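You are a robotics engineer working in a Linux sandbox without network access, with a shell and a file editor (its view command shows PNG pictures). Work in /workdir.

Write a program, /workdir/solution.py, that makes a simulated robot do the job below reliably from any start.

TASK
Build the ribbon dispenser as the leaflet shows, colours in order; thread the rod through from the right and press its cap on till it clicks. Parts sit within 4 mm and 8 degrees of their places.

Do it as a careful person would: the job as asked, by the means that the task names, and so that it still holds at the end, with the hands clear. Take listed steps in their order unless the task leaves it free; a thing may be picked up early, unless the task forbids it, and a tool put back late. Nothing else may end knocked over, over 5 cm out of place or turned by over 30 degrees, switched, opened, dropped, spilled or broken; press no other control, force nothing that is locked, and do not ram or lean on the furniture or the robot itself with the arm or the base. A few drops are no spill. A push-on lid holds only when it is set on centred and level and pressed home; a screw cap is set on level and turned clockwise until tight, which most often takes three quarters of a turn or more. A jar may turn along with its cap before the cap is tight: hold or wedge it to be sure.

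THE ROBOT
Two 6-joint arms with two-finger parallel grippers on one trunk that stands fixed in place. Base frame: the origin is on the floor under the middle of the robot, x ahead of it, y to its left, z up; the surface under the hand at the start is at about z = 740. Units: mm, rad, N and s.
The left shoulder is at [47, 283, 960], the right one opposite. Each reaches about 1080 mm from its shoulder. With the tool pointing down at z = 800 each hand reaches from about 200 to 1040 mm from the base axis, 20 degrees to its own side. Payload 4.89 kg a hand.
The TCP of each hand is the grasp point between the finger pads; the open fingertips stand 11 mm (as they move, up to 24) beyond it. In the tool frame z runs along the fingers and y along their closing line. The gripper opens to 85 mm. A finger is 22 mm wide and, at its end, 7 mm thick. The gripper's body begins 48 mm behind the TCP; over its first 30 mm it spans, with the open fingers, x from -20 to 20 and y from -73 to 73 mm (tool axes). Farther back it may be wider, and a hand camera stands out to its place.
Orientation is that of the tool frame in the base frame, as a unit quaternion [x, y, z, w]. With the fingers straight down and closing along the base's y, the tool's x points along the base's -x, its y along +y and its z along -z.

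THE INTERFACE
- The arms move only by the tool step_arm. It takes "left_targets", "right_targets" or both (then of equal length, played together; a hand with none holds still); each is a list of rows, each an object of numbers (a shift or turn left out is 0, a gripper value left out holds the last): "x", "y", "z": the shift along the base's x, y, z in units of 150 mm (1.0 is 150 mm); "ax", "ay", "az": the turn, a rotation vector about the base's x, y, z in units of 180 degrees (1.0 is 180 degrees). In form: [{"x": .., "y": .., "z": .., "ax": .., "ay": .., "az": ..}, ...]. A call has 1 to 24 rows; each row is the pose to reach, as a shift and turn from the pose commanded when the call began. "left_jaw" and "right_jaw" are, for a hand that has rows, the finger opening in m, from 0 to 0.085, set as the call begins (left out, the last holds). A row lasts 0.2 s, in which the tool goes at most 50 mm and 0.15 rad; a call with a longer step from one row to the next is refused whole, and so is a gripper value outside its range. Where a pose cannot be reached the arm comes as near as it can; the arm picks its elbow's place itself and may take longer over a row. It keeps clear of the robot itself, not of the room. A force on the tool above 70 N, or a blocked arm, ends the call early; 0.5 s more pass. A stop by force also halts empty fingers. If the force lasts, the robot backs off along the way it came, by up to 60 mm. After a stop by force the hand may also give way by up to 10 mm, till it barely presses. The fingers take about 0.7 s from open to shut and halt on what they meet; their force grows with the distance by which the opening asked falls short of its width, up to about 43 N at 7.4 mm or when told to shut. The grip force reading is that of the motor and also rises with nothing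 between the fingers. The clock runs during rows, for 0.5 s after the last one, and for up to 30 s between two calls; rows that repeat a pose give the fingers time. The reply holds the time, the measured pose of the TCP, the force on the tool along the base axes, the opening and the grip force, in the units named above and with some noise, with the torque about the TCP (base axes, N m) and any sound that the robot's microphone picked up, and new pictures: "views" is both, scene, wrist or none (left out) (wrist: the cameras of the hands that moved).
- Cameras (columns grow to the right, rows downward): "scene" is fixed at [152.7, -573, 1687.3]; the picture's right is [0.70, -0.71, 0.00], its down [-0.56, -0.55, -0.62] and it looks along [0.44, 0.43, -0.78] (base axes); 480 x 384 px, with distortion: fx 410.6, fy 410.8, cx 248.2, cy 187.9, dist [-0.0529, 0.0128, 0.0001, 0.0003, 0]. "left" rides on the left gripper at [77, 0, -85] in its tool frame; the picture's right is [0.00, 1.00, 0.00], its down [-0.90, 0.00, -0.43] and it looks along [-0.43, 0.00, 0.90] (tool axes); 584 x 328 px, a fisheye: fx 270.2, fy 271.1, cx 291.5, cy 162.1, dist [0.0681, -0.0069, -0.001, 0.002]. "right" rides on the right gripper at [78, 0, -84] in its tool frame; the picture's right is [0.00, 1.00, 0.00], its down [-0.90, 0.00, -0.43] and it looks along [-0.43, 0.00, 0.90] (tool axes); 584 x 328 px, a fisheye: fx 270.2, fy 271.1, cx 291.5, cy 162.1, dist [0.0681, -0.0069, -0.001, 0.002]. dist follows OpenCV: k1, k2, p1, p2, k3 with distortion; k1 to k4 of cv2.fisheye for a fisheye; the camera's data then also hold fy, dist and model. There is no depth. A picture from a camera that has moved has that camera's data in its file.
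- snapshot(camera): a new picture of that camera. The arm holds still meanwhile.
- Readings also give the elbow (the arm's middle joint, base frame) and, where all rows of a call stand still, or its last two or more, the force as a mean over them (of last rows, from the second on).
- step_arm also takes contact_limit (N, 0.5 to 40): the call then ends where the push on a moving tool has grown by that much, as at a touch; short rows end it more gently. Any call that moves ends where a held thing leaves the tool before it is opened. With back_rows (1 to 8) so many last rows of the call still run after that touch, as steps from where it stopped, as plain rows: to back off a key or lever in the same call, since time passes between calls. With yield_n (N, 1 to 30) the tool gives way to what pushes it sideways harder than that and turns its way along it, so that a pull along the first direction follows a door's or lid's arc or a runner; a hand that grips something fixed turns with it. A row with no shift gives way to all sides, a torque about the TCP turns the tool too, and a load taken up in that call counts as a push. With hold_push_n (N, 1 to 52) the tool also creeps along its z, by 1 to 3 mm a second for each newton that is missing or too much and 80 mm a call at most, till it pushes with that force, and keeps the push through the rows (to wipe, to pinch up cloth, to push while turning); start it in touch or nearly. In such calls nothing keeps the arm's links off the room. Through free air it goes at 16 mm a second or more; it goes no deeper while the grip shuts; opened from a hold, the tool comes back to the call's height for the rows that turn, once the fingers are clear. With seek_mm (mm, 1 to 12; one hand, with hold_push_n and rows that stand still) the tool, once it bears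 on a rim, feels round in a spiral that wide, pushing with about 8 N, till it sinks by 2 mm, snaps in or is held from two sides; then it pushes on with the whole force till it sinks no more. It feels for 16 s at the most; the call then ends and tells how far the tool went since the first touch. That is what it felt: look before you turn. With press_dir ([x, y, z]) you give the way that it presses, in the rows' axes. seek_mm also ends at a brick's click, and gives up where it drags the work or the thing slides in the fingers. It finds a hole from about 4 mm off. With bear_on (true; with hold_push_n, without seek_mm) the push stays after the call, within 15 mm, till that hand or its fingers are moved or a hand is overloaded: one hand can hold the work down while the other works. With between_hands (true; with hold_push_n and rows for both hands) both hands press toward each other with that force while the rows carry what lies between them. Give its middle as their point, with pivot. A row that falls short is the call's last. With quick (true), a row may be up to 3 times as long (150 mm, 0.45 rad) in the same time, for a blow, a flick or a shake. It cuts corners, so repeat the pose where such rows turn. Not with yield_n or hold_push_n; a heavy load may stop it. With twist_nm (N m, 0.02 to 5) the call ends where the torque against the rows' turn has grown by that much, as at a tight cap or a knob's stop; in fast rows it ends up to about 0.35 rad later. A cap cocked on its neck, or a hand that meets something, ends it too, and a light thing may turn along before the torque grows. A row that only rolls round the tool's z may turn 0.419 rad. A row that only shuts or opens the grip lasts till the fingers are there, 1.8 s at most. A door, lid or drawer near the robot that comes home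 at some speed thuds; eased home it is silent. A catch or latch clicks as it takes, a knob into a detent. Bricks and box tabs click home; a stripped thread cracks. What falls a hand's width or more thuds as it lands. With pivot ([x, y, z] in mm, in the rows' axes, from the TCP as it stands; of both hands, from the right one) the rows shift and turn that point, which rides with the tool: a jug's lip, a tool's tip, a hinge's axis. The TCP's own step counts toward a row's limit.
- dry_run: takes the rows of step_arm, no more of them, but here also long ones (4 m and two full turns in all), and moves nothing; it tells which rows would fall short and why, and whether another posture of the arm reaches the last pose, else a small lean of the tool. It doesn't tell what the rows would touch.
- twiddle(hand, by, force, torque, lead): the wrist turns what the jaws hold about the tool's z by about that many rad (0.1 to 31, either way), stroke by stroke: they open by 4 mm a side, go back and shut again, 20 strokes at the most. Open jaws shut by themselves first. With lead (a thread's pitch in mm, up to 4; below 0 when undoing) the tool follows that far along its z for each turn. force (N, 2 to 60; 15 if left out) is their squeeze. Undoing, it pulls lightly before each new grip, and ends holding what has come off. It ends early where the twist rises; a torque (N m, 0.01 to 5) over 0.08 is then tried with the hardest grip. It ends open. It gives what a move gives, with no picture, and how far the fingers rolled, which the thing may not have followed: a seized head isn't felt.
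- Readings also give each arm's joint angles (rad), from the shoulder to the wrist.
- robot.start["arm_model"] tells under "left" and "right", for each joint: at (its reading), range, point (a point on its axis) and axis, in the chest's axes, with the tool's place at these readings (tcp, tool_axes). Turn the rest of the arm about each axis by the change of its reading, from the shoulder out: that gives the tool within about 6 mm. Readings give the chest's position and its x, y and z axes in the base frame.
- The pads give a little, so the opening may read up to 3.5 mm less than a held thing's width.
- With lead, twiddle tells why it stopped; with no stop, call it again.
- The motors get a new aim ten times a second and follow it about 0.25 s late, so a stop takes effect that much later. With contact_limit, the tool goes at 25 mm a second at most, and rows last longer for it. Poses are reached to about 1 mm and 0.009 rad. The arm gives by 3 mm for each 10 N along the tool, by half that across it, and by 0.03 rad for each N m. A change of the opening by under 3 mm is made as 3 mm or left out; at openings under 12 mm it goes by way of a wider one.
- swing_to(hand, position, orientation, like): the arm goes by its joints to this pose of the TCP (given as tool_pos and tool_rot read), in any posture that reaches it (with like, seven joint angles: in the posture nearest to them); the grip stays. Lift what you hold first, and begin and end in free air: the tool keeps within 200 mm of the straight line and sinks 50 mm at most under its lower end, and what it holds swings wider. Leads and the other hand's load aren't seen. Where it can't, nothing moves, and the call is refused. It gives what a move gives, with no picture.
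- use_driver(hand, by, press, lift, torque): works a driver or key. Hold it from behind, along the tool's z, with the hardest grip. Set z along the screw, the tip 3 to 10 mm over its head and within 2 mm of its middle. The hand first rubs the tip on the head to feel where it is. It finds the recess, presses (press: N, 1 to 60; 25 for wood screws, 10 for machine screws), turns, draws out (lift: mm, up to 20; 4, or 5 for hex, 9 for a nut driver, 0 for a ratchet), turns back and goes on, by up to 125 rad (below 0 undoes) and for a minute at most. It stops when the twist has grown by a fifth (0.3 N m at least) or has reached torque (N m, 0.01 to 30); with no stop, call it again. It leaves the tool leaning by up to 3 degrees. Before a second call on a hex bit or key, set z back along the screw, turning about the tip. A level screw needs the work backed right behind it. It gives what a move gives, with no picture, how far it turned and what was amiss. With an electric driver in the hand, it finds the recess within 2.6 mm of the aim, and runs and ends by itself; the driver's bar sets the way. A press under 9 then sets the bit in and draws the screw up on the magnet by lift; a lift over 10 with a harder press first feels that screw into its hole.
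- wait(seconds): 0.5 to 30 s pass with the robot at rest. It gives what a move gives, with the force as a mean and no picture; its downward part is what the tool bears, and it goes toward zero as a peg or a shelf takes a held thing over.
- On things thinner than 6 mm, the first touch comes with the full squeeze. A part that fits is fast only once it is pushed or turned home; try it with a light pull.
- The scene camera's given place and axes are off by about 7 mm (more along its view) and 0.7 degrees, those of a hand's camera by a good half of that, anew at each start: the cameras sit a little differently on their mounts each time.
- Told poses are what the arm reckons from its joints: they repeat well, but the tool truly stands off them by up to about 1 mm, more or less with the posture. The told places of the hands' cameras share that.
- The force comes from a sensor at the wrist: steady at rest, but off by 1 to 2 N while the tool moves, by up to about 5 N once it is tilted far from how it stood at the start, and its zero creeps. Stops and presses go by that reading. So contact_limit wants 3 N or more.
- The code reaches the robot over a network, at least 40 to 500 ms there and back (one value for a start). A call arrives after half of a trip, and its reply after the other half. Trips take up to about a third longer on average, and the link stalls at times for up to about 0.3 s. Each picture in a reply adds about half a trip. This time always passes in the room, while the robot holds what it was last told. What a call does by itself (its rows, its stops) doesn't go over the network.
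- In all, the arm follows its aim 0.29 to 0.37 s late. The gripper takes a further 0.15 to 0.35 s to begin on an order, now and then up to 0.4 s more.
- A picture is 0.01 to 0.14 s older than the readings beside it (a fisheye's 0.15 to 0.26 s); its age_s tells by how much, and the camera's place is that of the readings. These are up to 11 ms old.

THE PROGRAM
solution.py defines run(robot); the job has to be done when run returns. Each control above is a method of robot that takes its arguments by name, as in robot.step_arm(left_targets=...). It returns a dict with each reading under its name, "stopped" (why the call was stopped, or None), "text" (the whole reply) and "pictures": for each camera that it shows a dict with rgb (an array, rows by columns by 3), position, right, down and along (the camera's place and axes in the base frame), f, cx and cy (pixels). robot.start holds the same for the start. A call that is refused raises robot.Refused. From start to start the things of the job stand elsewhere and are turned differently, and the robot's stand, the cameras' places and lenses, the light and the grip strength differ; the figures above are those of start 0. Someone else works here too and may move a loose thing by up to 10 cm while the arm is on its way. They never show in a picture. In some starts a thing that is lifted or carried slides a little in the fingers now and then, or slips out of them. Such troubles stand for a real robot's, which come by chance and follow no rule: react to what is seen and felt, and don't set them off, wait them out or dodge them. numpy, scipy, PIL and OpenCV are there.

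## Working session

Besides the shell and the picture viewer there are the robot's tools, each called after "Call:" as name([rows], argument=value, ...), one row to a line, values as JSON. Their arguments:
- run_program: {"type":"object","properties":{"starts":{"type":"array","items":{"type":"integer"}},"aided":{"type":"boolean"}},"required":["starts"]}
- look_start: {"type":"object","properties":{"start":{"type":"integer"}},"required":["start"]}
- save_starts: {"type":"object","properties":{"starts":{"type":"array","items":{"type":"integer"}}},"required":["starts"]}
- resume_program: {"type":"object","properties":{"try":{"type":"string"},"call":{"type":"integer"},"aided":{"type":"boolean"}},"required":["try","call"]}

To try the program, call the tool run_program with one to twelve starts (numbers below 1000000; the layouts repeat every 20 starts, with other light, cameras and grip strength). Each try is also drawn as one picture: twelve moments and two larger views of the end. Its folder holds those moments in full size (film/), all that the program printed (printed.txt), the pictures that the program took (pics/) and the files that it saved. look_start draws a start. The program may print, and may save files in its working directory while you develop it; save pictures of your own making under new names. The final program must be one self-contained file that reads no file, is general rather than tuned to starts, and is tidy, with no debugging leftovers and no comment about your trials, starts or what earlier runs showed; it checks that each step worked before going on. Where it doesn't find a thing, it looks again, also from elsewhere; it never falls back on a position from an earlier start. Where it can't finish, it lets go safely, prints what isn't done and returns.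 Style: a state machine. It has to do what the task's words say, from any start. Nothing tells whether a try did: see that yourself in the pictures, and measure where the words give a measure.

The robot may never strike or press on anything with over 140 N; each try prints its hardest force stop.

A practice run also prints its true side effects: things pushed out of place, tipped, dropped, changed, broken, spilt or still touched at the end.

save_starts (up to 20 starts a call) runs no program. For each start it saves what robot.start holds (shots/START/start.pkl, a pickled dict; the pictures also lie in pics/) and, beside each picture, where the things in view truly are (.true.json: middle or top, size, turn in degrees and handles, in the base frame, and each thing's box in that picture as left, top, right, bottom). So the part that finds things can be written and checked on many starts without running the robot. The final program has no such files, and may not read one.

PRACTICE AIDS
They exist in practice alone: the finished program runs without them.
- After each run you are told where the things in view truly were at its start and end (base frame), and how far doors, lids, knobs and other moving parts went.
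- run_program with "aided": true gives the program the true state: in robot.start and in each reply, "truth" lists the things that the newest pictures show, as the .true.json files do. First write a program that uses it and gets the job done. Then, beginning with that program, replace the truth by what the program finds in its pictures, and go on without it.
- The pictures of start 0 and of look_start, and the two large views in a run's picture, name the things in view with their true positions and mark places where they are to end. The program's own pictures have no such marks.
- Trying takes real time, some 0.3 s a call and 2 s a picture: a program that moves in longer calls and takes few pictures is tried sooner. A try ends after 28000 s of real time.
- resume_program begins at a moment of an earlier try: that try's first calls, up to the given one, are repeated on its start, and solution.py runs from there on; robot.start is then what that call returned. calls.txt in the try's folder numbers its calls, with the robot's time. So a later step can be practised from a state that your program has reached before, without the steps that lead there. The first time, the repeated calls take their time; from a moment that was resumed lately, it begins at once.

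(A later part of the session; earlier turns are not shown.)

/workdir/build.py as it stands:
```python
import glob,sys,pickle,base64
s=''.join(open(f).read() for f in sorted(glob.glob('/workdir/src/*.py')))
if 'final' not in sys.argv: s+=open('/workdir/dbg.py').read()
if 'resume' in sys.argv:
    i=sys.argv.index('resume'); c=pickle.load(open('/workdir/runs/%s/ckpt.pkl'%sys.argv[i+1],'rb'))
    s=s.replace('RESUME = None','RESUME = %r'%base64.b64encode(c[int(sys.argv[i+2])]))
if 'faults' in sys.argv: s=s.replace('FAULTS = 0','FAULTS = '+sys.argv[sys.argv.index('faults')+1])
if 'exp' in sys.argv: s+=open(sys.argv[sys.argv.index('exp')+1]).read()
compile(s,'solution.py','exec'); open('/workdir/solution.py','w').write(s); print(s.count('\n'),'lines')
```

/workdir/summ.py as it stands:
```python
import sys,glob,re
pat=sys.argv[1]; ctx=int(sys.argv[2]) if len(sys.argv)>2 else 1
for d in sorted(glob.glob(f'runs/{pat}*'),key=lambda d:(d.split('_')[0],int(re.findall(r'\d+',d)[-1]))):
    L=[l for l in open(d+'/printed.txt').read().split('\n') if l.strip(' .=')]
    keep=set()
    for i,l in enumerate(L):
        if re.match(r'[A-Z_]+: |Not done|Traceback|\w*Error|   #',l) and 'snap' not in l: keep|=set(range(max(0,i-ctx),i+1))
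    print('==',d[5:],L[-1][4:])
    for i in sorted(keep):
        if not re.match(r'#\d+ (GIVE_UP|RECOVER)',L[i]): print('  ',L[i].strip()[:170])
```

```bash
cd /workdir && export OMP_NUM_THREADS=1 OPENBLAS_NUM_THREADS=1 && (seq 0 19 | timeout 570 xargs -P2 -I{} sh -c 'python mock.py {} > v/mock_{}.txt 2>&1'); for i in $(seq 0 19); do cat v/mock_$i.txt | grep -v '^$' | cut -c1-170; done
```

```text
#199 TAKE rod | plan: hold 1 right merit 19 up [0. 0. 1.] spot None
#250 INSPECT  | The dispenser is built.
0 calls 254 pics 88 clock 673 cpu 21
survey: base off by 14 
survey: guide off by 14 
#27 TAKE base | plan: hold 1 left merit 25 up [0. 0. 1.] spot None
#210 TAKE rod | plan: hold 1 right merit 21 up [0. 0. 1.] spot None
#262 INSPECT  | The dispenser is built.
1 calls 266 pics 91 clock 711 cpu 24
#155 TAKE red roll | plan: hold 2 right merit 14 up [0. 0. 1.] spot None
#208 TAKE rod | plan: hold 1 right merit 21 up [0. 0. 1.] spot None
#259 INSPECT  | The dispenser is built.
2 calls 263 pics 91 clock 697 cpu 22
#211 TAKE rod | plan: hold 1 right merit 20 up [0. 0. 1.] spot None
#263 INSPECT  | The dispenser is built.
3 calls 267 pics 91 clock 711 cpu 23
survey: guide off by 12 
#213 TAKE rod | plan: hold 1 right merit 20 up [0. 0. 1.] spot None
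#265 INSPECT  | The dispenser is built.
4 calls 269 pics 91 clock 720 cpu 24
#158 TAKE red roll | plan: hold 1 right merit 17 up [0. 0. 1.] spot None
#210 TAKE rod | plan: hold 1 right merit 18 up [0. 0. 1.] spot None
#261 INSPECT  | The dispenser is built.
5 calls 265 pics 91 clock 701 cpu 21
#27 TAKE base | plan: hold 1 left merit 27 up [0. 0. 1.] spot None
#210 TAKE rod | plan: hold 1 right merit 17 up [0. 0. 1.] spot None
#261 INSPECT  | The dispenser is built.
6 calls 265 pics 91 clock 703 cpu 23
#124 TAKE white roll | plan: hold 2 right merit 13 up [0. 0. 1.] spot None
#159 TAKE red roll | plan: hold 1 right merit 20 up [0. 0. 1.] spot None
#213 TAKE rod | plan: hold 1 right merit 20 up [0. 0. 1.] spot None
#265 INSPECT  | The dispenser is built.
7 calls 269 pics 91 clock 718 cpu 25
#196 TAKE rod | plan: hold 1 right merit 16 up [0. 0. 1.] spot None
#248 INSPECT  | The dispenser is built.
8 calls 252 pics 88 clock 663 cpu 22
survey: base off by 22 
#211 TAKE rod | plan: hold 1 right merit 21 up [0. 0. 1.] spot None
#263 INSPECT  | The dispenser is built.
9 calls 267 pics 91 clock 711 cpu 25
#211 TAKE rod | plan: hold 1 right merit 21 up [0. 0. 1.] spot None
#248 TAKE guide | plan: hold 1 left merit 16 up [0. 0. 1.] spot None
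#262 INSPECT  | The dispenser is built.
10 calls 266 pics 91 clock 709 cpu 27
#209 TAKE rod | plan: hold 1 right merit 19 up [0. 0. 1.] spot None
#260 INSPECT  | The dispenser is built.
11 calls 264 pics 91 clock 699 cpu 26
#122 TAKE white roll | plan: hold 2 right merit 3 up [0. 0. 1.] spot None
#212 TAKE rod | plan: hold 1 right merit 19 up [0. 0. 1.] spot None
#249 TAKE guide | plan: hold 4 right merit 0 up [0. 1. 0.] spot [630. 145. 754.]
#279 INSPECT  | The dispenser is built.
12 calls 283 pics 94 clock 762 cpu 29
#210 TAKE rod | plan: hold 1 right merit 18 up [0. 0. 1.] spot None
#262 INSPECT  | The dispenser is built.
13 calls 266 pics 91 clock 713 cpu 26
survey: base off by 17 
survey: guide off by 15 
#209 TAKE rod | plan: hold 1 right merit 21 up [0. 0. 1.] spot None
#261 INSPECT  | The dispenser is built.
14 calls 265 pics 91 clock 700 cpu 27
survey: white roll off by 72 
#210 TAKE rod | plan: hold 1 right merit 20 up [0. 0. 1.] spot None
#261 INSPECT  | The dispenser is built.
15 calls 265 pics 91 clock 708 cpu 27
survey: base off by 13 
#27 TAKE base | plan: hold 1 left merit 27 up [0. 0. 1.] spot None
#191 TAKE purple roll | plan: hold 1 right merit 22 up [0. 0. 1.] spot None
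#209 TAKE rod | plan: hold 1 right merit 20 up [0. 0. 1.] spot None
#260 INSPECT  | The dispenser is built.
16 calls 264 pics 91 clock 701 cpu 27
#27 TAKE base | plan: hold 1 left merit 27 up [0. 0. 1.] spot None
#207 TAKE rod | plan: hold 1 right merit 20 up [0. 0. 1.] spot None
#259 INSPECT  | The dispenser is built.
17 calls 263 pics 91 clock 699 cpu 28
#214 TAKE rod | plan: hold 1 right merit 20 up [0. 0. 1.] spot None
#266 INSPECT  | The dispenser is built.
18 calls 270 pics 91 clock 726 cpu 25
#27 TAKE base | plan: hold 1 left merit 27 up [0. 0. 1.] spot None
#208 TAKE rod | plan: hold 1 right merit 16 up [0. 0. 1.] spot None
#259 INSPECT  | The dispenser is built.
19 calls 263 pics 91 clock 699 cpu 24
```

```bash
cd /workdir && grep -n "class Rod" -A28 src_old/g_*.py | head -60; python build.py
```

```text
100:class Rod(Part):
101-    width, opening, good_fit = 22.0, 40.0, 0.3
102-    way_out, depth, show = X, ROD_SHAFT, ROD_SHAFT + 14
103-    watch_yaw, watch_tilt = -10.0, -20.0
104-    nose, mouth = np.array([30 - ROD_SHAFT, 0, 0]), np.array([END_X - 20, SLOT_Y, AXIS_HEIGHT])
105-    near = spread((3, 2, 0.7), (0, 0.4, 1.2), shift(x=-90))
106-
107-    def grasps(self):
108-        yield EYE, shift(x=12.5) @ turn(Z, 180) @ lean(-35) @ shift(z=4.5 - finger_reach(self.width)), 0
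109-
110-    def slip_freedom(self):
111-        return spread((2, 0.3, 2), (0, 2.5, 0.8), shift(x=8))
112-
113-    def guesses(self, views, area, covers):
114-        return [(self.pose, spread((6, 3, 0.7), (0, 0.4, 2.5), shift(x=-90)))]
115-
116-
117-class Cap(Part):
118-    width, opening = 22.0, 42.0
119-    way_out, depth, show = -X, 14.0, 30.0
120-    near = spread((3, 3, 0.3), (0, 0, 0))
121-
122-    def grasps(self):
123-        grasp = shift(z=-1.5) @ lean(-35) @ shift(z=-finger_reach(self.width))
124-        for yaw in range(0, 360, 15):
125-            yield turn(Z, yaw), grasp, 0
126-
127-    def slip_freedom(self):
128-        return np.c_[spread((2, 0.3, 2), (0, 0, 0), inverse(self.place)), spread((0, 0, 0), (0.5, 4, 0))]
2049 lines
```

Call:
run_program(starts=[0,2,3,6,9,10,12,14,15,16,17,18], aided=true)

```text
start 0: the program ran to its end; ended at 826 s after 340 calls; force stops 0; side effects: none; picture: runs/016_start0/film.png
truly, at the start (base frame, mm): dispenser base middle [592.0, -64.0, 758.0], turned -110.0 degrees; end plate middle [632.0, 324.0, 776.0], turned -94.0 degrees; end plate middle [627.0, 263.0, 776.0], turned -94.0 degrees; plywood divider middle [712.0, 318.0, 773.0], turned -94.0 degrees; plywood divider middle [707.0, 264.0, 773.0], turned -94.0 degrees; plywood divider middle [703.0, 210.0, 773.0], turned -94.0 degrees; plywood divider middle [699.0, 156.0, 773.0], turned -94.0 degrees; taped ribbon roll middle [703.0, -273.0, 763.0], turned 11.0 degrees; taped ribbon roll middle [546.0, -296.0, 766.0], turned -168.0 degrees; taped ribbon roll middle [439.0, -217.0, 759.0], turned 5.0 degrees; taped ribbon roll middle [556.0, -377.0, 766.0], turned 170.0 degrees; taped ribbon roll middle [662.0, -538.0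, 752.0], turned -49.0 degrees; headed rod middle [463.0, -363.0, 768.0], turned -92.0 degrees; ribbon guide middle [508.0, 196.0, 767.0], turned 86.0 degrees; rod cap middle [642.0, 215.0, 764.0], turned 139.0 degrees; ribbon board middle [565.0, -358.0, 755.0], turned -88.0 degrees
truly, at the end (base frame, mm): dispenser base middle [592.0, -64.0, 758.0], turned -110.0 degrees; end plate middle [627.0, 10.0, 784.0], turned -110.0 degrees; end plate middle [571.0, -144.0, 784.0], turned -110.0 degrees; plywood divider middle [583.0, -112.0, 781.0], turned -110.0 degrees; plywood divider middle [594.0, -82.0, 781.0], turned -110.0 degrees; taped ribbon roll middle [622.0, -7.0, 790.0], turned -20.0 degrees; taped ribbon roll middle [611.0, -37.0, 790.0], turned 161.0 degrees; taped ribbon roll middle [600.0, -66.0, 790.0], turned 160.0 degrees; taped ribbon roll middle [589.0, -97.0, 790.0], turned -20.0 degrees; taped ribbon roll middle [577.0, -125.0, 790.0], turned 160.0 degrees; headed rod middle [598.0, -70.0, 789.0], turned -110.0 degrees; ribbon guide middle [552.0, -49.0, 775.0], turned 70.0 degrees; rod cap middle [632.0, 24.0, 789.0], turned 160.0 degrees; ribbon board middle [565.0, -358.0, 755.0], turned -88.0 degrees; divider board middle [620.0, 244.0, 747.0], turned -94.0 degrees; satin petal box middle [460.0, -755.0, 755.0], turned -91.0 degrees
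v2 sc 0.72 n41 d[7.4, -3.0, 0.3] r[0.1, 2.7, -7.6] err [3.4, -1.5, -5.9] tilt 90
     f154 #339 guide v2 sc 0.66 n598 d[-0.2, -0.5, -0.2] r[-0.5, 0.1, -0.2] err [0.4, -0.5, -0.2] tilt 0 dyaw -0.2
     f155 #339 guide v2 sc 0.66 n594 d[-0.2, -0.5, -0.2] r[-0.6, 0.1, -0.1] err [0.3, -0.5, -0.2] tilt 0 dyaw -0.2
Not seen in place: divider, divider, divider
END calls 340 real 928 cpu 86 clock 825.9
                                                                                                                                                                                                                                                                                                                                                                                                                                                                                                                                                                                                                                                                                                                                                                                                                                                                                                                                                                                                                                                                                                                                                                                                                                                                                                                                                                                                                                                                                                                                                                                                                                                                                                                                                                                                                                                                                                                                                                                                                                                                                  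                                                                                                  .

start 2: the program ran to its end; ended at 935 s after 365 calls; force stops 0; side effects: none; picture: runs/016_start2/film.png
truly, at the start (base frame, mm): dispenser base middle [797.0, 42.0, 758.0], turned -39.0 degrees; end plate middle [734.0, 401.0, 776.0], turned -81.0 degrees; end plate middle [743.0, 340.0, 776.0], turned -81.0 degrees; plywood divider middle [813.0, 413.0, 773.0], turned -81.0 degrees; plywood divider middle [821.0, 359.0, 773.0], turned -81.0 degrees; plywood divider middle [829.0, 306.0, 773.0], turned -81.0 degrees; plywood divider middle [838.0, 253.0, 773.0], turned -81.0 degrees; taped ribbon roll middle [829.0, -386.0, 762.0], turned 143.0 degrees; taped ribbon roll middle [736.0, -216.0, 766.0], turned -89.0 degrees; taped ribbon roll middle [915.0, -358.0, 752.0], turned 11.0 degrees; taped ribbon roll middle [738.0, -306.0, 766.0], turned -89.0 degrees; taped ribbon roll middle [610.0, 77.0, 752.0], turned 127.0 degrees; headed rod middle [650.0, -264.0, 768.0], turned -92.0 degrees; ribbon guide middle [551.0, 270.0, 753.0], turned 83.0 degrees; rod cap middle [762.0, 301.0, 764.0], turned 90.0 degrees; ribbon board middle [752.0, -260.0, 755.0], turned -89.0 degrees
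truly, at the end (base frame, mm): dispenser base middle [747.0, 51.0, 758.0], turned -90.0 degrees; end plate middle [755.0, 133.0, 784.0], turned -90.0 degrees; end plate middle [756.0, -31.0, 784.0], turned -90.0 degrees; plywood divider middle [756.0, 3.0, 781.0], turned -90.0 degrees; plywood divider middle [755.0, 35.0, 781.0], turned -90.0 degrees; taped ribbon roll middle [756.0, 117.0, 790.0], turned -180.0 degrees; taped ribbon roll middle [756.0, 84.0, 790.0], turned 0.0 degrees; taped ribbon roll middle [755.0, 52.0, 790.0], turned 0.0 degrees; taped ribbon roll middle [756.0, 20.0, 790.0], turned 0.0 degrees; taped ribbon roll middle [755.0, -12.0, 790.0], turned 180.0 degrees; headed rod middle [755.0, 48.0, 789.0], turned -87.0 degrees; ribbon guide middle [705.0, 52.0, 775.0], turned 90.0 degrees; rod cap middle [755.0, 148.0, 789.0], turned -180.0 degrees; satin petal box middle [610.0, -655.0, 755.0], turned -91.0 degrees; hair clip box middle [710.0, -655.0, 756.0], turned -90.0 degrees; divider board middle [741.0, 320.0, 747.0], turned -81.0 degrees
f161 #364 cap v2 sc 0.71 n63 d[8.7, -4.0, 0.5] r[6.6, 12.0, 4.0] err [4.3, -0.1, -7.2] tilt 90
     f162 #364 guide v2 sc 0.69 n599 d[0.1, -0.3, -0.3] r[-0.8, 0.4, 0.1] err [0.4, -0.9, -0.3] tilt 0 dyaw 0.2
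     f163 #364 guide v2 sc 0.70 n586 d[-0.1, -0.7, -0.4] r[-2.9, 0.3, 0.0] err [0.4, -0.7, -0.4] tilt 0 dyaw 0.1
Not seen in place: divider, divider
END calls 365 real 977 cpu 91 clock 935.1
                                                                                                                                                                                                                                                                                                                                                                                                                                                                                                                                                                                                                                                                                                                                                                                                                                                                                                                                                                                                                                                                                                                                                                                                                                                                                                                                                                                                                                                                                                                                                                                                                                                                                                                                                                                                                                                                                                                                                                                                                                                                                                                                                                                    .

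start 3: the program ran to its end; ended at 836 s after 360 calls; force stops 0; side effects: none; picture: runs/016_start3/film.png
truly, at the start (base frame, mm): dispenser base middle [754.0, -77.0, 758.0], turned 70.0 degrees; end plate middle [774.0, 282.0, 776.0], turned -82.0 degrees; end plate middle [782.0, 222.0, 776.0], turned -82.0 degrees; plywood divider middle [854.0, 293.0, 773.0], turned -82.0 degrees; plywood divider middle [861.0, 239.0, 773.0], turned -82.0 degrees; plywood divider middle [868.0, 186.0, 773.0], turned -82.0 degrees; plywood divider middle [875.0, 132.0, 773.0], turned -82.0 degrees; taped ribbon roll middle [683.0, -500.0, 763.0], turned 89.0 degrees; taped ribbon roll middle [758.0, -326.0, 766.0], turned -2.0 degrees; taped ribbon roll middle [820.0, -415.0, 766.0], turned 160.0 degrees; taped ribbon roll middle [684.0, -420.0, 766.0], turned -89.0 degrees; taped ribbon roll middle [913.0, -229.0, 752.0], turned 142.0 degrees; headed rod middle [596.0, -379.0, 768.0], turned -89.0 degrees; ribbon guide middle [648.0, 280.0, 767.0], turned -50.0 degrees; rod cap middle [757.0, 152.0, 764.0], turned 17.0 degrees; ribbon board middle [698.0, -375.0, 755.0], turned -89.0 degrees
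truly, at the end (base frame, mm): dispenser base middle [639.0, -86.0, 758.0], turned -90.0 degrees; end plate middle [647.0, -4.0, 784.0], turned -90.0 degrees; end plate middle [647.0, -168.0, 784.0], turned -90.0 degrees; plywood divider middle [647.0, -134.0, 781.0], turned -90.0 degrees; taped ribbon roll middle [647.0, -22.0, 790.0], turned 180.0 degrees; taped ribbon roll middle [647.0, -53.0, 790.0], turned 0.0 degrees; taped ribbon roll middle [647.0, -84.0, 790.0], turned 0.0 degrees; taped ribbon roll middle [646.0, -117.0, 790.0], turned 0.0 degrees; taped ribbon roll middle [647.0, -148.0, 790.0], turned 0.0 degrees; headed rod middle [647.0, -89.0, 789.0], turned -87.0 degrees; ribbon guide middle [597.0, -86.0, 775.0], turned -90.0 degrees; rod cap middle [646.0, 10.0, 789.0], turned -180.0 degrees; ribbon board middle [698.0, -375.0, 755.0], turned -89.0 degrees; satin petal box middle [610.0, -755.0, 755.0], turned -91.0 degrees; hair clip box middle [710.0, -755.0, 756.0], turned -90.0 degrees
  f158 #359 cap v2 sc 0.82 n40 d[6.9, -2.4, 0.7] r[-0.5, 0.5, -2.2] err [2.3, 0.5, -5.4] tilt 90
     f159 #359 guide v2 sc 0.72 n540 d[-0.2, -0.3, -0.3] r[-0.7, 0.2, -0.0] err [-1.3, -0.1, -0.3] tilt 0 dyaw -0.0
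     f160 #359 guide v2 sc 0.72 n548 d[-0.2, -0.3, -0.3] r[-1.1, 0.2, -0.0] err [-1.3, -0.1, -0.3] tilt 0 dyaw -0.0
Not seen in place: divider
END calls 360 real 934 cpu 90 clock 835.6
                                                                                                                                                                                                                                                                                                                                                                                                                                                                                                                                                                                                                                                                                                                                                                                                                                                                                                                                                                                                                                                                                                                                                                                                                                                                                                                                                                                                                                                                                                                                                                                                                                                                                                                                                                                                                                                                                                                                                                                                                                                                                                                                                                                    .

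start 6: the program ran to its end; ended at 409 s after 157 calls; force stops 0; side effects: none; picture: runs/016_start6/film.png
truly, at the start (base frame, mm): dispenser base middle [563.0, 50.0, 758.0], turned 150.0 degrees; end plate middle [633.0, 469.0, 776.0], turned -98.0 degrees; end plate middle [624.0, 408.0, 776.0], turned -98.0 degrees; plywood divider middle [712.0, 458.0, 773.0], turned -98.0 degrees; plywood divider middle [704.0, 404.0, 773.0], turned -98.0 degrees; plywood divider middle [697.0, 351.0, 773.0], turned -98.0 degrees; plywood divider middle [690.0, 297.0, 773.0], turned -98.0 degrees; taped ribbon roll middle [661.0, -375.0, 752.0], turned -132.0 degrees; taped ribbon roll middle [580.0, -150.0, 766.0], turned -94.0 degrees; taped ribbon roll middle [745.0, -267.0, 759.0], turned 147.0 degrees; taped ribbon roll middle [574.0, -240.0, 766.0], turned -94.0 degrees; taped ribbon roll middle [738.0, 5.0, 752.0], turned 103.0 degrees; headed rod middle [490.0, -190.0, 768.0], turned -97.0 degrees; ribbon guide middle [419.0, 276.0, 753.0], turned -102.0 degrees; rod cap middle [569.0, 371.0, 764.0], turned 93.0 degrees; ribbon board middle [592.0, -196.0, 755.0], turned -94.0 degrees
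truly, at the end (base frame, mm): dispenser base middle [604.0, 57.0, 758.0], turned -90.0 degrees; end plate middle [612.0, 139.0, 784.0], turned -90.0 degrees; end plate middle [611.0, -26.0, 784.0], turned -90.0 degrees; plywood divider middle [712.0, 458.0, 773.0], turned -98.0 degrees; plywood divider middle [704.0, 404.0, 773.0], turned -98.0 degrees; plywood divider middle [831.0, 401.0, 742.0], turned -81.0 degrees; plywood divider middle [612.0, 105.0, 781.0], turned -90.0 degrees; taped ribbon roll middle [661.0, -375.0, 752.0], turned -132.0 degrees; taped ribbon roll middle [580.0, -150.0, 766.0], turned -94.0 degrees; taped ribbon roll middle [745.0, -267.0, 759.0], turned 147.0 degrees; taped ribbon roll middle [574.0, -240.0, 766.0], turned -94.0 degrees; taped ribbon roll middle [738.0, 5.0, 752.0], turned 103.0 degrees; headed rod middle [490.0, -190.0, 768.0], turned -97.0 degrees; ribbon guide middle [419.0, 276.0, 753.0], turned -102.0 degrees; rod cap middle [569.0, 371.0, 764.0], turned 93.0 degrees; satin petal box middle [460.0, -605.0, 755.0], turned -91.0 degrees
6 RECOVER divider
#148 CARRY divider
#149 LINE_UP divider
LINE_UP: no clear way for the right hand
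#149 RECOVER divider
#151 CARRY divider
#152 LINE_UP divider
LINE_UP: no clear way for the right hand
#152 RECOVER divider
#152 GIVE_UP divider
Not done: divider, divider, divider, white roll, green roll, red roll, yellow roll, purple roll, rod, cap, guide
END calls 157 real 515 cpu 74 clock 408.9
                                                                                                                                                                                                                                                                                                                                                                                                                                                                                                                                                                                                                                                                                                                                                                                                                                                                                                                                                                                                                                                                                                                                                                                                                                                                                                                                                                                                                                                                                                                                                                                                                                                                                                                                                                                                                                                                                                                                                                                                                                                                                                                                                                                    .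

start 9: the program ran to its end; ended at 866 s after 361 calls; force stops 0; side effects: none; picture: runs/016_start9/film.png
truly, at the start (base frame, mm): dispenser base middle [712.0, 95.0, 758.0], turned -157.0 degrees; end plate middle [751.0, 459.0, 776.0], turned -94.0 degrees; end plate middle [747.0, 398.0, 776.0], turned -94.0 degrees; plywood divider middle [831.0, 453.0, 773.0], turned -94.0 degrees; plywood divider middle [827.0, 400.0, 773.0], turned -94.0 degrees; plywood divider middle [824.0, 346.0, 773.0], turned -94.0 degrees; plywood divider middle [821.0, 292.0, 773.0], turned -94.0 degrees; taped ribbon roll middle [714.0, -378.0, 752.0], turned -139.0 degrees; taped ribbon roll middle [708.0, -147.0, 766.0], turned -90.0 degrees; taped ribbon roll middle [811.0, -232.0, 766.0], turned -42.0 degrees; taped ribbon roll middle [690.0, -239.0, 766.0], turned -62.0 degrees; taped ribbon roll middle [849.0, -376.0, 752.0], turned 148.0 degrees; headed rod middle [621.0, -195.0, 768.0], turned -92.0 degrees; ribbon guide middle [563.0, 283.0, 753.0], turned 94.0 degrees; rod cap middle [715.0, 360.0, 764.0], turned 47.0 degrees; ribbon board middle [723.0, -192.0, 755.0], turned -90.0 degrees
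truly, at the end (base frame, mm): dispenser base middle [693.0, 92.0, 758.0], turned -90.0 degrees; end plate middle [701.0, 174.0, 784.0], turned -90.0 degrees; end plate middle [701.0, 10.0, 784.0], turned -90.0 degrees; plywood divider middle [701.0, 44.0, 781.0], turned -90.0 degrees; plywood divider middle [701.0, 76.0, 781.0], turned -90.0 degrees; taped ribbon roll middle [701.0, 155.0, 790.0], turned 0.0 degrees; taped ribbon roll middle [702.0, 125.0, 790.0], turned -180.0 degrees; taped ribbon roll middle [702.0, 92.0, 790.0], turned -180.0 degrees; taped ribbon roll middle [702.0, 60.0, 790.0], turned 0.0 degrees; taped ribbon roll middle [702.0, 29.0, 790.0], turned 0.0 degrees; headed rod middle [701.0, 89.0, 789.0], turned -90.0 degrees; ribbon guide middle [651.0, 92.0, 775.0], turned 90.0 degrees; rod cap middle [701.0, 188.0, 789.0], turned -180.0 degrees; satin petal box middle [610.0, -605.0, 755.0], turned -91.0 degrees; hair clip box middle [710.0, -605.0, 756.0], turned -90.0 degrees; divider board middle [741.0, 378.0, 747.0], turned -94.0 degrees
d[6.4, -3.4, 0.1] r[-0.2, 1.9, 11.4] err [3.8, -0.5, -4.9] tilt 90
     f160 #360 guide v2 sc 0.59 n541 d[-0.2, -0.1, -0.0] r[0.3, 0.1, 0.0] err [0.2, -0.5, -0.0] tilt 0 dyaw 0.1
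     f161 #360 guide v2 sc 0.59 n538 d[-0.2, -0.1, -0.1] r[0.6, 0.1, 0.0] err [0.2, -0.5, -0.1] tilt 0 dyaw 0.1
Not seen in place: end plate, divider, divider, divider, divider
END calls 361 real 908 cpu 90 clock 866.1
                                                                                                                                                                                                                                                                                                                                                                                                                                                                                                                                                                                                                                                                                                                                                                                                                                                                                                                                                                                                                                                                                                                                                                                                                                                                                                                                                                                                                                                                                                                                                                                                                                                                                                                                                                                                                                                                                                                                                                                                                                                                                                                                                                                    .

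start 10: the program ran to its end; ended at 951 s after 359 calls; force stops 0; side effects: none; picture: runs/016_start10/film.png
truly, at the start (base frame, mm): dispenser base middle [764.0, -17.0, 758.0], turned -141.0 degrees; end plate middle [842.0, 336.0, 776.0], turned -101.0 degrees; end plate middle [831.0, 276.0, 776.0], turned -101.0 degrees; plywood divider middle [921.0, 321.0, 773.0], turned -101.0 degrees; plywood divider middle [911.0, 268.0, 773.0], turned -101.0 degrees; plywood divider middle [901.0, 215.0, 773.0], turned -101.0 degrees; plywood divider middle [891.0, 162.0, 773.0], turned -101.0 degrees; taped ribbon roll middle [852.0, -492.0, 752.0], turned -70.0 degrees; taped ribbon roll middle [748.0, -255.0, 766.0], turned 89.0 degrees; taped ribbon roll middle [881.0, -361.0, 766.0], turned 111.0 degrees; taped ribbon roll middle [758.0, -368.0, 766.0], turned -158.0 degrees; taped ribbon roll middle [890.0, -228.0, 766.0], turned 175.0 degrees; headed rod middle [676.0, -323.0, 768.0], turned -86.0 degrees; ribbon guide middle [963.0, 162.0, 753.0], turned -111.0 degrees; rod cap middle [770.0, 238.0, 764.0], turned 106.0 degrees; ribbon board middle [778.0, -315.0, 755.0], turned -87.0 degrees
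truly, at the end (base frame, mm): dispenser base middle [681.0, -9.0, 758.0], turned -90.0 degrees; end plate middle [689.0, 72.0, 784.0], turned -90.0 degrees; end plate middle [689.0, -91.0, 784.0], turned -90.0 degrees; plywood divider middle [689.0, -57.0, 781.0], turned -90.0 degrees; plywood divider middle [689.0, -25.0, 781.0], turned -90.0 degrees; plywood divider middle [689.0, 7.0, 781.0], turned -90.0 degrees; taped ribbon roll middle [689.0, 53.0, 790.0], turned 180.0 degrees; taped ribbon roll middle [688.0, 23.0, 790.0], turned 180.0 degrees; taped ribbon roll middle [690.0, -10.0, 790.0], turned 0.0 degrees; taped ribbon roll middle [688.0, -41.0, 790.0], turned 0.0 degrees; taped ribbon roll middle [689.0, -72.0, 790.0], turned 0.0 degrees; headed rod middle [689.0, -12.0, 789.0], turned -90.0 degrees; ribbon guide middle [639.0, -9.0, 775.0], turned -90.0 degrees; rod cap middle [689.0, 87.0, 790.0], turned 180.0 degrees; satin petal box middle [660.0, -705.0, 755.0], turned -91.0 degrees; ribbon board middle [778.0, -315.0, 755.0], turned -87.0 degrees
81 n39 d[5.1, -2.1, 0.2] r[0.9, 1.5, 4.2] err [2.5, -0.4, -4.6] tilt 90
     f160 #358 guide v2 sc 0.68 n488 d[0.1, -0.3, -0.3] r[-0.8, 0.0, -0.1] err [-0.2, -0.3, -0.3] tilt 0 dyaw -0.3
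     f161 #358 guide v2 sc 0.68 n511 d[0.1, -0.4, -0.3] r[-1.0, 0.0, -0.1] err [-0.2, -0.3, -0.3] tilt 0 dyaw -0.3
Not seen in place: divider, divider, divider, divider
END calls 359 real 996 cpu 91 clock 950.8
                                                                                                                                                                                                                                                                                                                                                                                                                                                                                                                                                                                                                                                                                                                                                                                                                                                                                                                                                                                                                                                                                                                                                                                                                                                                                                                                                                                                                                                                                                                                                                                                                                                                                                                                                                                                                                                                                                                                                                                                                                                                                                                                                                                    .

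start 12: the program ran to its end; ended at 298 s after 104 calls; force stops 0; side effects: none; picture: runs/016_start12/film.png
truly, at the start (base frame, mm): dispenser base middle [629.0, -96.0, 758.0], turned -76.0 degrees; end plate middle [606.0, 245.0, 776.0], turned -89.0 degrees; end plate middle [607.0, 184.0, 776.0], turned -89.0 degrees; plywood divider middle [686.0, 246.0, 773.0], turned -89.0 degrees; plywood divider middle [687.0, 192.0, 773.0], turned -89.0 degrees; plywood divider middle [687.0, 138.0, 773.0], turned -89.0 degrees; plywood divider middle [688.0, 84.0, 773.0], turned -89.0 degrees; taped ribbon roll middle [413.0, -467.0, 752.0], turned -138.0 degrees; taped ribbon roll middle [550.0, -350.0, 766.0], turned -32.0 degrees; taped ribbon roll middle [659.0, -583.0, 752.0], turned -61.0 degrees; taped ribbon roll middle [627.0, -457.0, 766.0], turned -52.0 degrees; taped ribbon roll middle [640.0, -264.0, 760.0], turned 98.0 degrees; headed rod middle [478.0, -405.0, 768.0], turned -93.0 degrees; ribbon guide middle [431.0, 160.0, 748.0], turned -101.0 degrees; rod cap middle [550.0, 196.0, 764.0], turned -126.0 degrees; ribbon board middle [580.0, -404.0, 755.0], turned -90.0 degrees
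truly, at the end (base frame, mm): dispenser base middle [591.0, -81.0, 758.0], turned -90.0 degrees; end plate middle [606.0, 245.0, 776.0], turned -89.0 degrees; end plate middle [667.0, 20.0, 757.0], turned -180.0 degrees; plywood divider middle [686.0, 246.0, 773.0], turned -89.0 degrees; plywood divider middle [687.0, 192.0, 773.0], turned -89.0 degrees; plywood divider middle [687.0, 138.0, 773.0], turned -89.0 degrees; plywood divider middle [688.0, 84.0, 773.0], turned -89.0 degrees; taped ribbon roll middle [413.0, -467.0, 752.0], turned -138.0 degrees; taped ribbon roll middle [550.0, -350.0, 766.0], turned -32.0 degrees; taped ribbon roll middle [659.0, -583.0, 752.0], turned -61.0 degrees; taped ribbon roll middle [627.0, -457.0, 766.0], turned -52.0 degrees; taped ribbon roll middle [640.0, -264.0, 760.0], turned 98.0 degrees; headed rod middle [478.0, -405.0, 768.0], turned -93.0 degrees; ribbon guide middle [431.0, 160.0, 748.0], turned -101.0 degrees; rod cap middle [550.0, 196.0, 764.0], turned -126.0 degrees; ribbon board middle [580.0, -404.0, 755.0], turned -90.0 degrees
  f33 #103 plate v2 sc 0.85 n278 d[-0.2, -0.1, -0.1] r[0.0, 0.0, -0.0] err [0.6, 0.8, -1.9] tilt 114 dyaw -0.3
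#103 TAKE end plate
TAKE: no way to take the end plate
#103 RECOVER end plate
#103 GIVE_UP end plate
Not done: end plate, end plate, divider, divider, divider, divider, white roll, green roll, red roll, yellow roll, purple roll, rod, cap, guide
END calls 104 real 335 cpu 53 clock 298.0
                                                                                                                                                                                                                                                                                                                                                                                                                                                                                                                                                                                                                                                                                                                                                                                                                                                                                                                                                                                                                                                                                                                                                                                                                                                                                                                                                                                                                                                                                                                                                                                                                                                                                                                                                                                                                                                                                                                                                                                                                                                                                                                                                                                    .

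start 14: the program ran to its end; ended at 974 s after 356 calls; force stops 0; side effects: none; picture: runs/016_start14/film.png
truly, at the start (base frame, mm): dispenser base middle [708.0, -91.0, 758.0], turned -143.0 degrees; end plate middle [688.0, 311.0, 776.0], turned -95.0 degrees; end plate middle [683.0, 251.0, 776.0], turned -95.0 degrees; plywood divider middle [768.0, 304.0, 773.0], turned -95.0 degrees; plywood divider middle [763.0, 251.0, 773.0], turned -95.0 degrees; plywood divider middle [758.0, 197.0, 773.0], turned -95.0 degrees; plywood divider middle [754.0, 143.0, 773.0], turned -95.0 degrees; taped ribbon roll middle [655.0, -518.0, 759.0], turned 145.0 degrees; taped ribbon roll middle [674.0, -309.0, 766.0], turned 170.0 degrees; taped ribbon roll middle [775.0, -482.0, 766.0], turned 135.0 degrees; taped ribbon roll middle [674.0, -420.0, 766.0], turned -105.0 degrees; taped ribbon roll middle [760.0, -314.0, 766.0], turned 107.0 degrees; headed rod middle [602.0, -356.0, 768.0], turned -107.0 degrees; ribbon guide middle [599.0, 190.0, 767.0], turned 75.0 degrees; rod cap middle [676.0, 171.0, 764.0], turned -95.0 degrees; ribbon board middle [701.0, -381.0, 755.0], turned -105.0 degrees
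truly, at the end (base frame, mm): dispenser base middle [649.0, -76.0, 758.0], turned -90.0 degrees; end plate middle [657.0, 6.0, 784.0], turned -90.0 degrees; end plate middle [657.0, -158.0, 784.0], turned -90.0 degrees; plywood divider middle [657.0, -124.0, 781.0], turned -90.0 degrees; plywood divider middle [657.0, -92.0, 781.0], turned -90.0 degrees; taped ribbon roll middle [657.0, -12.0, 790.0], turned 180.0 degrees; taped ribbon roll middle [657.0, -44.0, 790.0], turned -180.0 degrees; taped ribbon roll middle [657.0, -76.0, 790.0], turned 0.0 degrees; taped ribbon roll middle [658.0, -108.0, 790.0], turned 0.0 degrees; taped ribbon roll middle [658.0, -139.0, 790.0], turned -180.0 degrees; headed rod middle [658.0, -79.0, 789.0], turned -89.0 degrees; ribbon guide middle [607.0, -76.0, 775.0], turned 90.0 degrees; rod cap middle [657.0, 20.0, 789.0], turned 0.0 degrees; ribbon board middle [701.0, -381.0, 755.0], turned -105.0 degrees; satin petal box middle [560.0, -755.0, 755.0], turned -91.0 degrees; divider board middle [676.0, 231.0, 747.0], turned -95.0 degrees
90
     f159 #355 cap v2 sc 0.71 n64 d[8.5, -4.4, 0.7] r[5.2, 14.7, -11.5] err [4.8, 0.1, -7.0] tilt 90
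     f160 #355 guide v2 sc 0.63 n578 d[-0.2, -0.3, -0.1] r[0.2, 0.1, 0.0] err [0.3, -0.5, -0.1] tilt 0 dyaw 0.2
     f161 #355 guide v2 sc 0.63 n574 d[-0.2, -0.2, -0.1] r[0.5, 0.1, 0.1] err [0.3, -0.5, -0.1] tilt 0 dyaw 0.2
Not seen in place: divider
END calls 356 real 1007 cpu 91 clock 973.4
                                                                                                                                                                                                                                                                                                                                                                                                                                                                                                                                                                                                                                                                                                                                                                                                                                                                                                                                                                                                                                                                                                                                                                                                                                                                                                                                                                                                                                                                                                                                                                                                                                                                                                                                                                                                                                                                                                                                                                                                                                                                                                                                                                                    .

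start 15: the program ran to its end; ended at 850 s after 362 calls; force stops 0; side effects: none; picture: runs/016_start15/film.png
truly, at the start (base frame, mm): dispenser base middle [555.0, -75.0, 758.0], turned 103.0 degrees; end plate middle [616.0, 306.0, 776.0], turned -82.0 degrees; end plate middle [624.0, 245.0, 776.0], turned -82.0 degrees; plywood divider middle [695.0, 317.0, 773.0], turned -82.0 degrees; plywood divider middle [702.0, 263.0, 773.0], turned -82.0 degrees; plywood divider middle [710.0, 210.0, 773.0], turned -82.0 degrees; plywood divider middle [717.0, 156.0, 773.0], turned -82.0 degrees; taped ribbon roll middle [735.0, -502.0, 764.0], turned -150.0 degrees; taped ribbon roll middle [598.0, -332.0, 766.0], turned -92.0 degrees; taped ribbon roll middle [731.0, -393.0, 766.0], turned 19.0 degrees; taped ribbon roll middle [579.0, -421.0, 766.0], turned -115.0 degrees; taped ribbon roll middle [728.0, -258.0, 764.0], turned -14.0 degrees; headed rod middle [509.0, -375.0, 768.0], turned -90.0 degrees; ribbon guide middle [625.0, 66.0, 753.0], turned 179.0 degrees; rod cap middle [579.0, 181.0, 764.0], turned 79.0 degrees; ribbon board middle [611.0, -377.0, 755.0], turned -92.0 degrees
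truly, at the end (base frame, mm): dispenser base middle [597.0, -97.0, 758.0], turned -90.0 degrees; end plate middle [604.0, -16.0, 784.0], turned -90.0 degrees; end plate middle [605.0, -179.0, 784.0], turned -90.0 degrees; plywood divider middle [605.0, -145.0, 781.0], turned -90.0 degrees; plywood divider middle [605.0, -113.0, 781.0], turned -90.0 degrees; taped ribbon roll middle [604.0, -35.0, 790.0], turned 180.0 degrees; taped ribbon roll middle [604.0, -65.0, 790.0], turned 0.0 degrees; taped ribbon roll middle [604.0, -96.0, 790.0], turned -180.0 degrees; taped ribbon roll middle [605.0, -129.0, 790.0], turned 0.0 degrees; taped ribbon roll middle [606.0, -159.0, 790.0], turned -180.0 degrees; headed rod middle [605.0, -100.0, 789.0], turned -90.0 degrees; ribbon guide middle [555.0, -97.0, 775.0], turned -90.0 degrees; rod cap middle [605.0, -1.0, 790.0], turned -180.0 degrees; ribbon board middle [611.0, -377.0, 755.0], turned -92.0 degrees; satin petal box middle [460.0, -755.0, 755.0], turned -91.0 degrees; hair clip box middle [560.0, -755.0, 756.0], turned -90.0 degrees
#361 cap v2 sc 0.73 n40 d[7.4, -3.3, 0.3] r[0.0, 1.7, -3.7] err [1.8, -0.5, -6.9] tilt 90
     f158 #361 guide v2 sc 0.63 n590 d[-0.3, -0.4, -0.4] r[-1.0, 0.1, -0.1] err [-1.3, -0.7, -0.4] tilt 0 dyaw 0.1
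     f159 #361 guide v2 sc 0.63 n595 d[-0.3, -0.5, -0.5] r[-1.7, 0.1, -0.1] err [-1.3, -0.7, -0.5] tilt 0 dyaw 0.1
Not seen in place: divider, divider
END calls 362 real 969 cpu 90 clock 849.8
                                                                                                                                                                                                                                                                                                                                                                                                                                                                                                                                                                                                                                                                                                                                                                                                                                                                                                                                                                                                                                                                                                                                                                                                                                                                                                                                                                                                                                                                                                                                                                                                                                                                                                                                                                                                                                                                                                                                                                                                                                                                                                                                                                                    .

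start 16: the program ran to its end; ended at 860 s after 359 calls; force stops 0; side effects: none; picture: runs/016_start16/film.png
truly, at the start (base frame, mm): dispenser base middle [700.0, -22.0, 758.0], turned 153.0 degrees; end plate middle [631.0, 373.0, 776.0], turned -90.0 degrees; end plate middle [631.0, 312.0, 776.0], turned -90.0 degrees; plywood divider middle [711.0, 373.0, 773.0], turned -90.0 degrees; plywood divider middle [711.0, 319.0, 773.0], turned -90.0 degrees; plywood divider middle [711.0, 265.0, 773.0], turned -90.0 degrees; plywood divider middle [712.0, 211.0, 773.0], turned -90.0 degrees; taped ribbon roll middle [741.0, -416.0, 752.0], turned 114.0 degrees; taped ribbon roll middle [615.0, -215.0, 766.0], turned -90.0 degrees; taped ribbon roll middle [740.0, -181.0, 766.0], turned -150.0 degrees; taped ribbon roll middle [615.0, -305.0, 766.0], turned -90.0 degrees; taped ribbon roll middle [459.0, -347.0, 752.0], turned -70.0 degrees; headed rod middle [528.0, -262.0, 768.0], turned -92.0 degrees; ribbon guide middle [813.0, 360.0, 753.0], turned -73.0 degrees; rod cap middle [616.0, 270.0, 764.0], turned -33.0 degrees; ribbon board middle [630.0, -260.0, 755.0], turned -90.0 degrees
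truly, at the end (base frame, mm): dispenser base middle [647.0, -3.0, 758.0], turned -90.0 degrees; end plate middle [655.0, 79.0, 784.0], turned -90.0 degrees; end plate middle [655.0, -85.0, 784.0], turned -90.0 degrees; plywood divider middle [655.0, -51.0, 781.0], turned -90.0 degrees; plywood divider middle [655.0, -19.0, 781.0], turned -90.0 degrees; plywood divider middle [655.0, 13.0, 781.0], turned -90.0 degrees; taped ribbon roll middle [654.0, 59.0, 790.0], turned 0.0 degrees; taped ribbon roll middle [656.0, 29.0, 790.0], turned 0.0 degrees; taped ribbon roll middle [655.0, -4.0, 790.0], turned 0.0 degrees; taped ribbon roll middle [655.0, -33.0, 790.0], turned 0.0 degrees; taped ribbon roll middle [655.0, -66.0, 790.0], turned 0.0 degrees; headed rod middle [655.0, -6.0, 789.0], turned -90.0 degrees; ribbon guide middle [605.0, -2.0, 775.0], turned -90.0 degrees; rod cap middle [655.0, 93.0, 789.0], turned 0.0 degrees; satin petal box middle [510.0, -655.0, 755.0], turned -91.0 degrees; hair clip box middle [610.0, -655.0, 756.0], turned -90.0 degrees
p v2 sc 0.79 n61 d[1.0, 0.1, -0.1] r[1.3, 0.2, 7.5] err [-0.4, 0.2, 0.5] tilt 90
     f160 #358 guide v2 sc 0.69 n572 d[-0.2, -0.6, -0.2] r[-2.0, 0.1, 0.1] err [-0.6, -0.4, -0.2] tilt 0 dyaw -0.0
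     f161 #358 guide v2 sc 0.69 n577 d[-0.2, -0.8, -0.2] r[-2.9, 0.1, 0.1] err [-0.6, -0.4, -0.3] tilt 0 dyaw -0.0
Not seen in place: divider, divider, divider
END calls 359 real 945 cpu 90 clock 860.2
                                                                                                                                                                                                                                                                                                                                                                                                                                                                                                                                                                                                                                                                                                                                                                                                                                                                                                                                                                                                                                                                                                                                                                                                                                                                                                                                                                                                                                                                                                                                                                                                                                                                                                                                                                                                                                                                                                                                                                                                                                                                                                                                                                                    .

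start 17: the program ran to its end; ended at 874 s after 371 calls; force stops 0; side effects: none; picture: runs/016_start17/film.png
truly, at the start (base frame, mm): dispenser base middle [598.0, -80.0, 758.0], turned 133.0 degrees; end plate middle [656.0, 312.0, 776.0], turned -99.0 degrees; end plate middle [646.0, 252.0, 776.0], turned -99.0 degrees; plywood divider middle [735.0, 300.0, 773.0], turned -99.0 degrees; plywood divider middle [727.0, 246.0, 773.0], turned -99.0 degrees; plywood divider middle [718.0, 193.0, 773.0], turned -99.0 degrees; plywood divider middle [710.0, 140.0, 773.0], turned -99.0 degrees; taped ribbon roll middle [585.0, -504.0, 759.0], turned -159.0 degrees; taped ribbon roll middle [646.0, -325.0, 766.0], turned -102.0 degrees; taped ribbon roll middle [714.0, -493.0, 766.0], turned 1.0 degrees; taped ribbon roll middle [627.0, -413.0, 766.0], turned -102.0 degrees; taped ribbon roll middle [734.0, -380.0, 766.0], turned -14.0 degrees; headed rod middle [551.0, -352.0, 768.0], turned -103.0 degrees; ribbon guide middle [546.0, 285.0, 767.0], turned -135.0 degrees; rod cap middle [634.0, 173.0, 764.0], turned -99.0 degrees; ribbon board middle [651.0, -372.0, 755.0], turned -102.0 degrees
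truly, at the end (base frame, mm): dispenser base middle [624.0, -71.0, 758.0], turned -90.0 degrees; end plate middle [632.0, 10.0, 784.0], turned -90.0 degrees; end plate middle [632.0, -153.0, 784.0], turned -90.0 degrees; plywood divider middle [633.0, -119.0, 781.0], turned -90.0 degrees; plywood divider middle [633.0, -87.0, 781.0], turned -90.0 degrees; taped ribbon roll middle [633.0, -8.0, 790.0], turned 180.0 degrees; taped ribbon roll middle [633.0, -39.0, 790.0], turned 0.0 degrees; taped ribbon roll middle [632.0, -71.0, 790.0], turned 180.0 degrees; taped ribbon roll middle [632.0, -103.0, 790.0], turned 0.0 degrees; taped ribbon roll middle [631.0, -134.0, 790.0], turned -180.0 degrees; headed rod middle [632.0, -74.0, 789.0], turned -90.0 degrees; ribbon guide middle [582.0, -71.0, 775.0], turned -90.0 degrees; rod cap middle [632.0, 25.0, 790.0], turned 0.0 degrees; ribbon board middle [651.0, -372.0, 755.0], turned -102.0 degrees; satin petal box middle [510.0, -755.0, 755.0], turned -91.0 degrees; divider board middle [638.0, 233.0, 747.0], turned -99.0 degrees
0 cap v2 sc 0.73 n52 d[6.4, -3.1, 1.2] r[-3.0, -2.6, 3.7] err [4.2, 1.7, -5.9] tilt 90
     f167 #370 guide v2 sc 0.68 n618 d[-0.1, -0.3, -0.1] r[-0.5, -0.2, 0.1] err [0.9, 0.6, -0.1] tilt 0 dyaw 0.2
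     f168 #370 guide v2 sc 0.68 n618 d[0.2, -0.3, -0.1] r[-0.6, 0.1, 0.2] err [0.9, 0.2, -0.1] tilt 0 dyaw 0.3
Not seen in place: divider, divider, divider
END calls 371 real 924 cpu 94 clock 874.3
                                                                                                                                                                                                                                                                                                                                                                                                                                                                                                                                                                                                                                                                                                                                                                                                                                                                                                                                                                                                                                                                                                                                                                                                                                                                                                                                                                                                                                                                                                                                                                                                                                                                                                                                                                                                                                                                                                                                                                                                                                                                                                                                                                                    .

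start 18: the program ran to its end; ended at 977 s after 363 calls; force stops 0; side effects: none; picture: runs/016_start18/film.png
truly, at the start (base frame, mm): dispenser base middle [797.0, -67.0, 758.0], turned 52.0 degrees; end plate middle [737.0, 275.0, 776.0], turned -96.0 degrees; end plate middle [731.0, 215.0, 776.0], turned -96.0 degrees; plywood divider middle [817.0, 267.0, 773.0], turned -96.0 degrees; plywood divider middle [811.0, 214.0, 773.0], turned -96.0 degrees; plywood divider middle [806.0, 160.0, 773.0], turned -96.0 degrees; plywood divider middle [801.0, 106.0, 773.0], turned -96.0 degrees; taped ribbon roll middle [907.0, -275.0, 752.0], turned 121.0 degrees; taped ribbon roll middle [699.0, -309.0, 766.0], turned -90.0 degrees; taped ribbon roll middle [628.0, -92.0, 752.0], turned 110.0 degrees; taped ribbon roll middle [699.0, -399.0, 766.0], turned -90.0 degrees; taped ribbon roll middle [713.0, -515.0, 752.0], turned -3.0 degrees; headed rod middle [612.0, -356.0, 768.0], turned -94.0 degrees; ribbon guide middle [757.0, 337.0, 761.0], turned -23.0 degrees; rod cap middle [761.0, 162.0, 764.0], turned 166.0 degrees; divider board middle [724.0, 195.0, 747.0], turned -96.0 degrees
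truly, at the end (base frame, mm): dispenser base middle [739.0, -39.0, 758.0], turned -90.0 degrees; end plate middle [748.0, 43.0, 784.0], turned -90.0 degrees; end plate middle [747.0, -121.0, 784.0], turned -90.0 degrees; plywood divider middle [748.0, -88.0, 781.0], turned -90.0 degrees; plywood divider middle [748.0, -56.0, 781.0], turned -90.0 degrees; taped ribbon roll middle [748.0, 23.0, 790.0], turned 0.0 degrees; taped ribbon roll middle [747.0, -7.0, 790.0], turned 0.0 degrees; taped ribbon roll middle [748.0, -38.0, 790.0], turned 0.0 degrees; taped ribbon roll middle [748.0, -71.0, 790.0], turned 0.0 degrees; taped ribbon roll middle [748.0, -102.0, 790.0], turned 180.0 degrees; headed rod middle [747.0, -43.0, 789.0], turned -88.0 degrees; ribbon guide middle [697.0, -39.0, 775.0], turned -90.0 degrees; rod cap middle [748.0, 57.0, 789.0], turned 0.0 degrees; ribbon board middle [714.0, -354.0, 755.0], turned -90.0 degrees; satin petal box middle [610.0, -755.0, 755.0], turned -91.0 degrees; hair clip box middle [710.0, -755.0, 756.0], turned -90.0 degrees
cap v2 sc 0.78 n39 d[6.9, -3.0, -0.3] r[1.1, 2.8, 5.2] err [3.5, 0.3, -5.4] tilt 90
     f160 #362 guide v2 sc 0.64 n589 d[0.3, -0.4, -0.6] r[-1.1, 0.3, -0.1] err [0.6, 0.7, -0.6] tilt 0 dyaw -0.5
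     f161 #362 guide v2 sc 0.64 n598 d[0.3, -0.5, -0.7] r[-1.8, 0.3, -0.1] err [0.6, 0.7, -0.7] tilt 0 dyaw -0.5
Not seen in place: divider, divider, divider
END calls 363 real 1037 cpu 91 clock 976.4
                                                                                                                                                                                                                                                                                                                                                                                                                                                                                                                                                                                                                                                                                                                                                                                                                                                                                                                                                                                                                                                                                                                                                                                                                                                                                                                                                                                                                                                                                                                                                                                                                                                                                                                                                                                                                                                                                                                                                                                                                                                                                                                                                                                    .
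```

```bash
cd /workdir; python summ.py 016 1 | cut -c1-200
```

```text
== 016_start0 calls 340 real 928 cpu 86 clock 825.9
== 016_start2 calls 365 real 977 cpu 91 clock 935.1
   feel short 63.1 F [-2.8 -1.4  1. ]
   LOWER: the red roll does not go in
== 016_start3 calls 360 real 934 cpu 90 clock 835.6
== 016_start6 calls 157 real 515 cpu 74 clock 408.9
   #110 CARRY divider
   #112 stopped in row 5 (left hand): the held thing left the tool; the commanded pose is now the measured one []
   CARRY: the divider slipped out of the fingers
   #131 LINE_UP divider
   LINE_UP: no clear way for the right hand
   #134 LINE_UP divider
   LINE_UP: no clear way for the right hand
   #137 LINE_UP divider
   LINE_UP: no clear way for the right hand
   #140 LINE_UP divider
   LINE_UP: no clear way for the right hand
   #143 LINE_UP divider
   LINE_UP: no clear way for the right hand
   #146 LINE_UP divider
   LINE_UP: no clear way for the right hand
   #149 LINE_UP divider
   LINE_UP: no clear way for the right hand
   #152 LINE_UP divider
   LINE_UP: no clear way for the right hand
   Not done: divider, divider, divider, white roll, green roll, red roll, yellow roll, purple roll, rod, cap, guide
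== 016_start9 calls 361 real 908 cpu 90 clock 866.1
== 016_start10 calls 359 real 996 cpu 91 clock 950.8
== 016_start12 calls 104 real 335 cpu 53 clock 298.0
   #50 CARRY end plate
   #51 stopped in row 7 (left hand): the held thing left the tool; the commanded pose is now the measured one []
   CARRY: the end plate slipped out of the fingers
   #61 TAKE end plate
   TAKE: no way to take the end plate
   #67 TAKE end plate
   TAKE: no way to take the end plate
   #73 TAKE end plate
   TAKE: no way to take the end plate
   #79 TAKE end plate
   TAKE: no way to take the end plate
   #85 TAKE end plate
   TAKE: no way to take the end plate
   #91 TAKE end plate
   TAKE: no way to take the end plate
   #97 TAKE end plate
   TAKE: no way to take the end plate
   #103 TAKE end plate
   TAKE: no way to take the end plate
   Not done: end plate, end plate, divider, divider, divider, divider, white roll, green roll, red roll, yellow roll, purple roll, rod, cap, guide
== 016_start14 calls 356 real 1007 cpu 91 clock 973.4
== 016_start15 calls 362 real 969 cpu 90 clock 849.8
== 016_start16 calls 359 real 945 cpu 90 clock 860.2
== 016_start17 calls 371 real 924 cpu 94 clock 874.3
   f80 #215 roll v3 sc 0.69 n477 d[-0.0, -0.1, -0.0] r[0.0, -0.0, -0.3] err [24.9, -59.8, 0.5] tilt 0
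   TAKE: the red roll is not where it was
== 016_start18 calls 363 real 1037 cpu 91 clock 976.4
```

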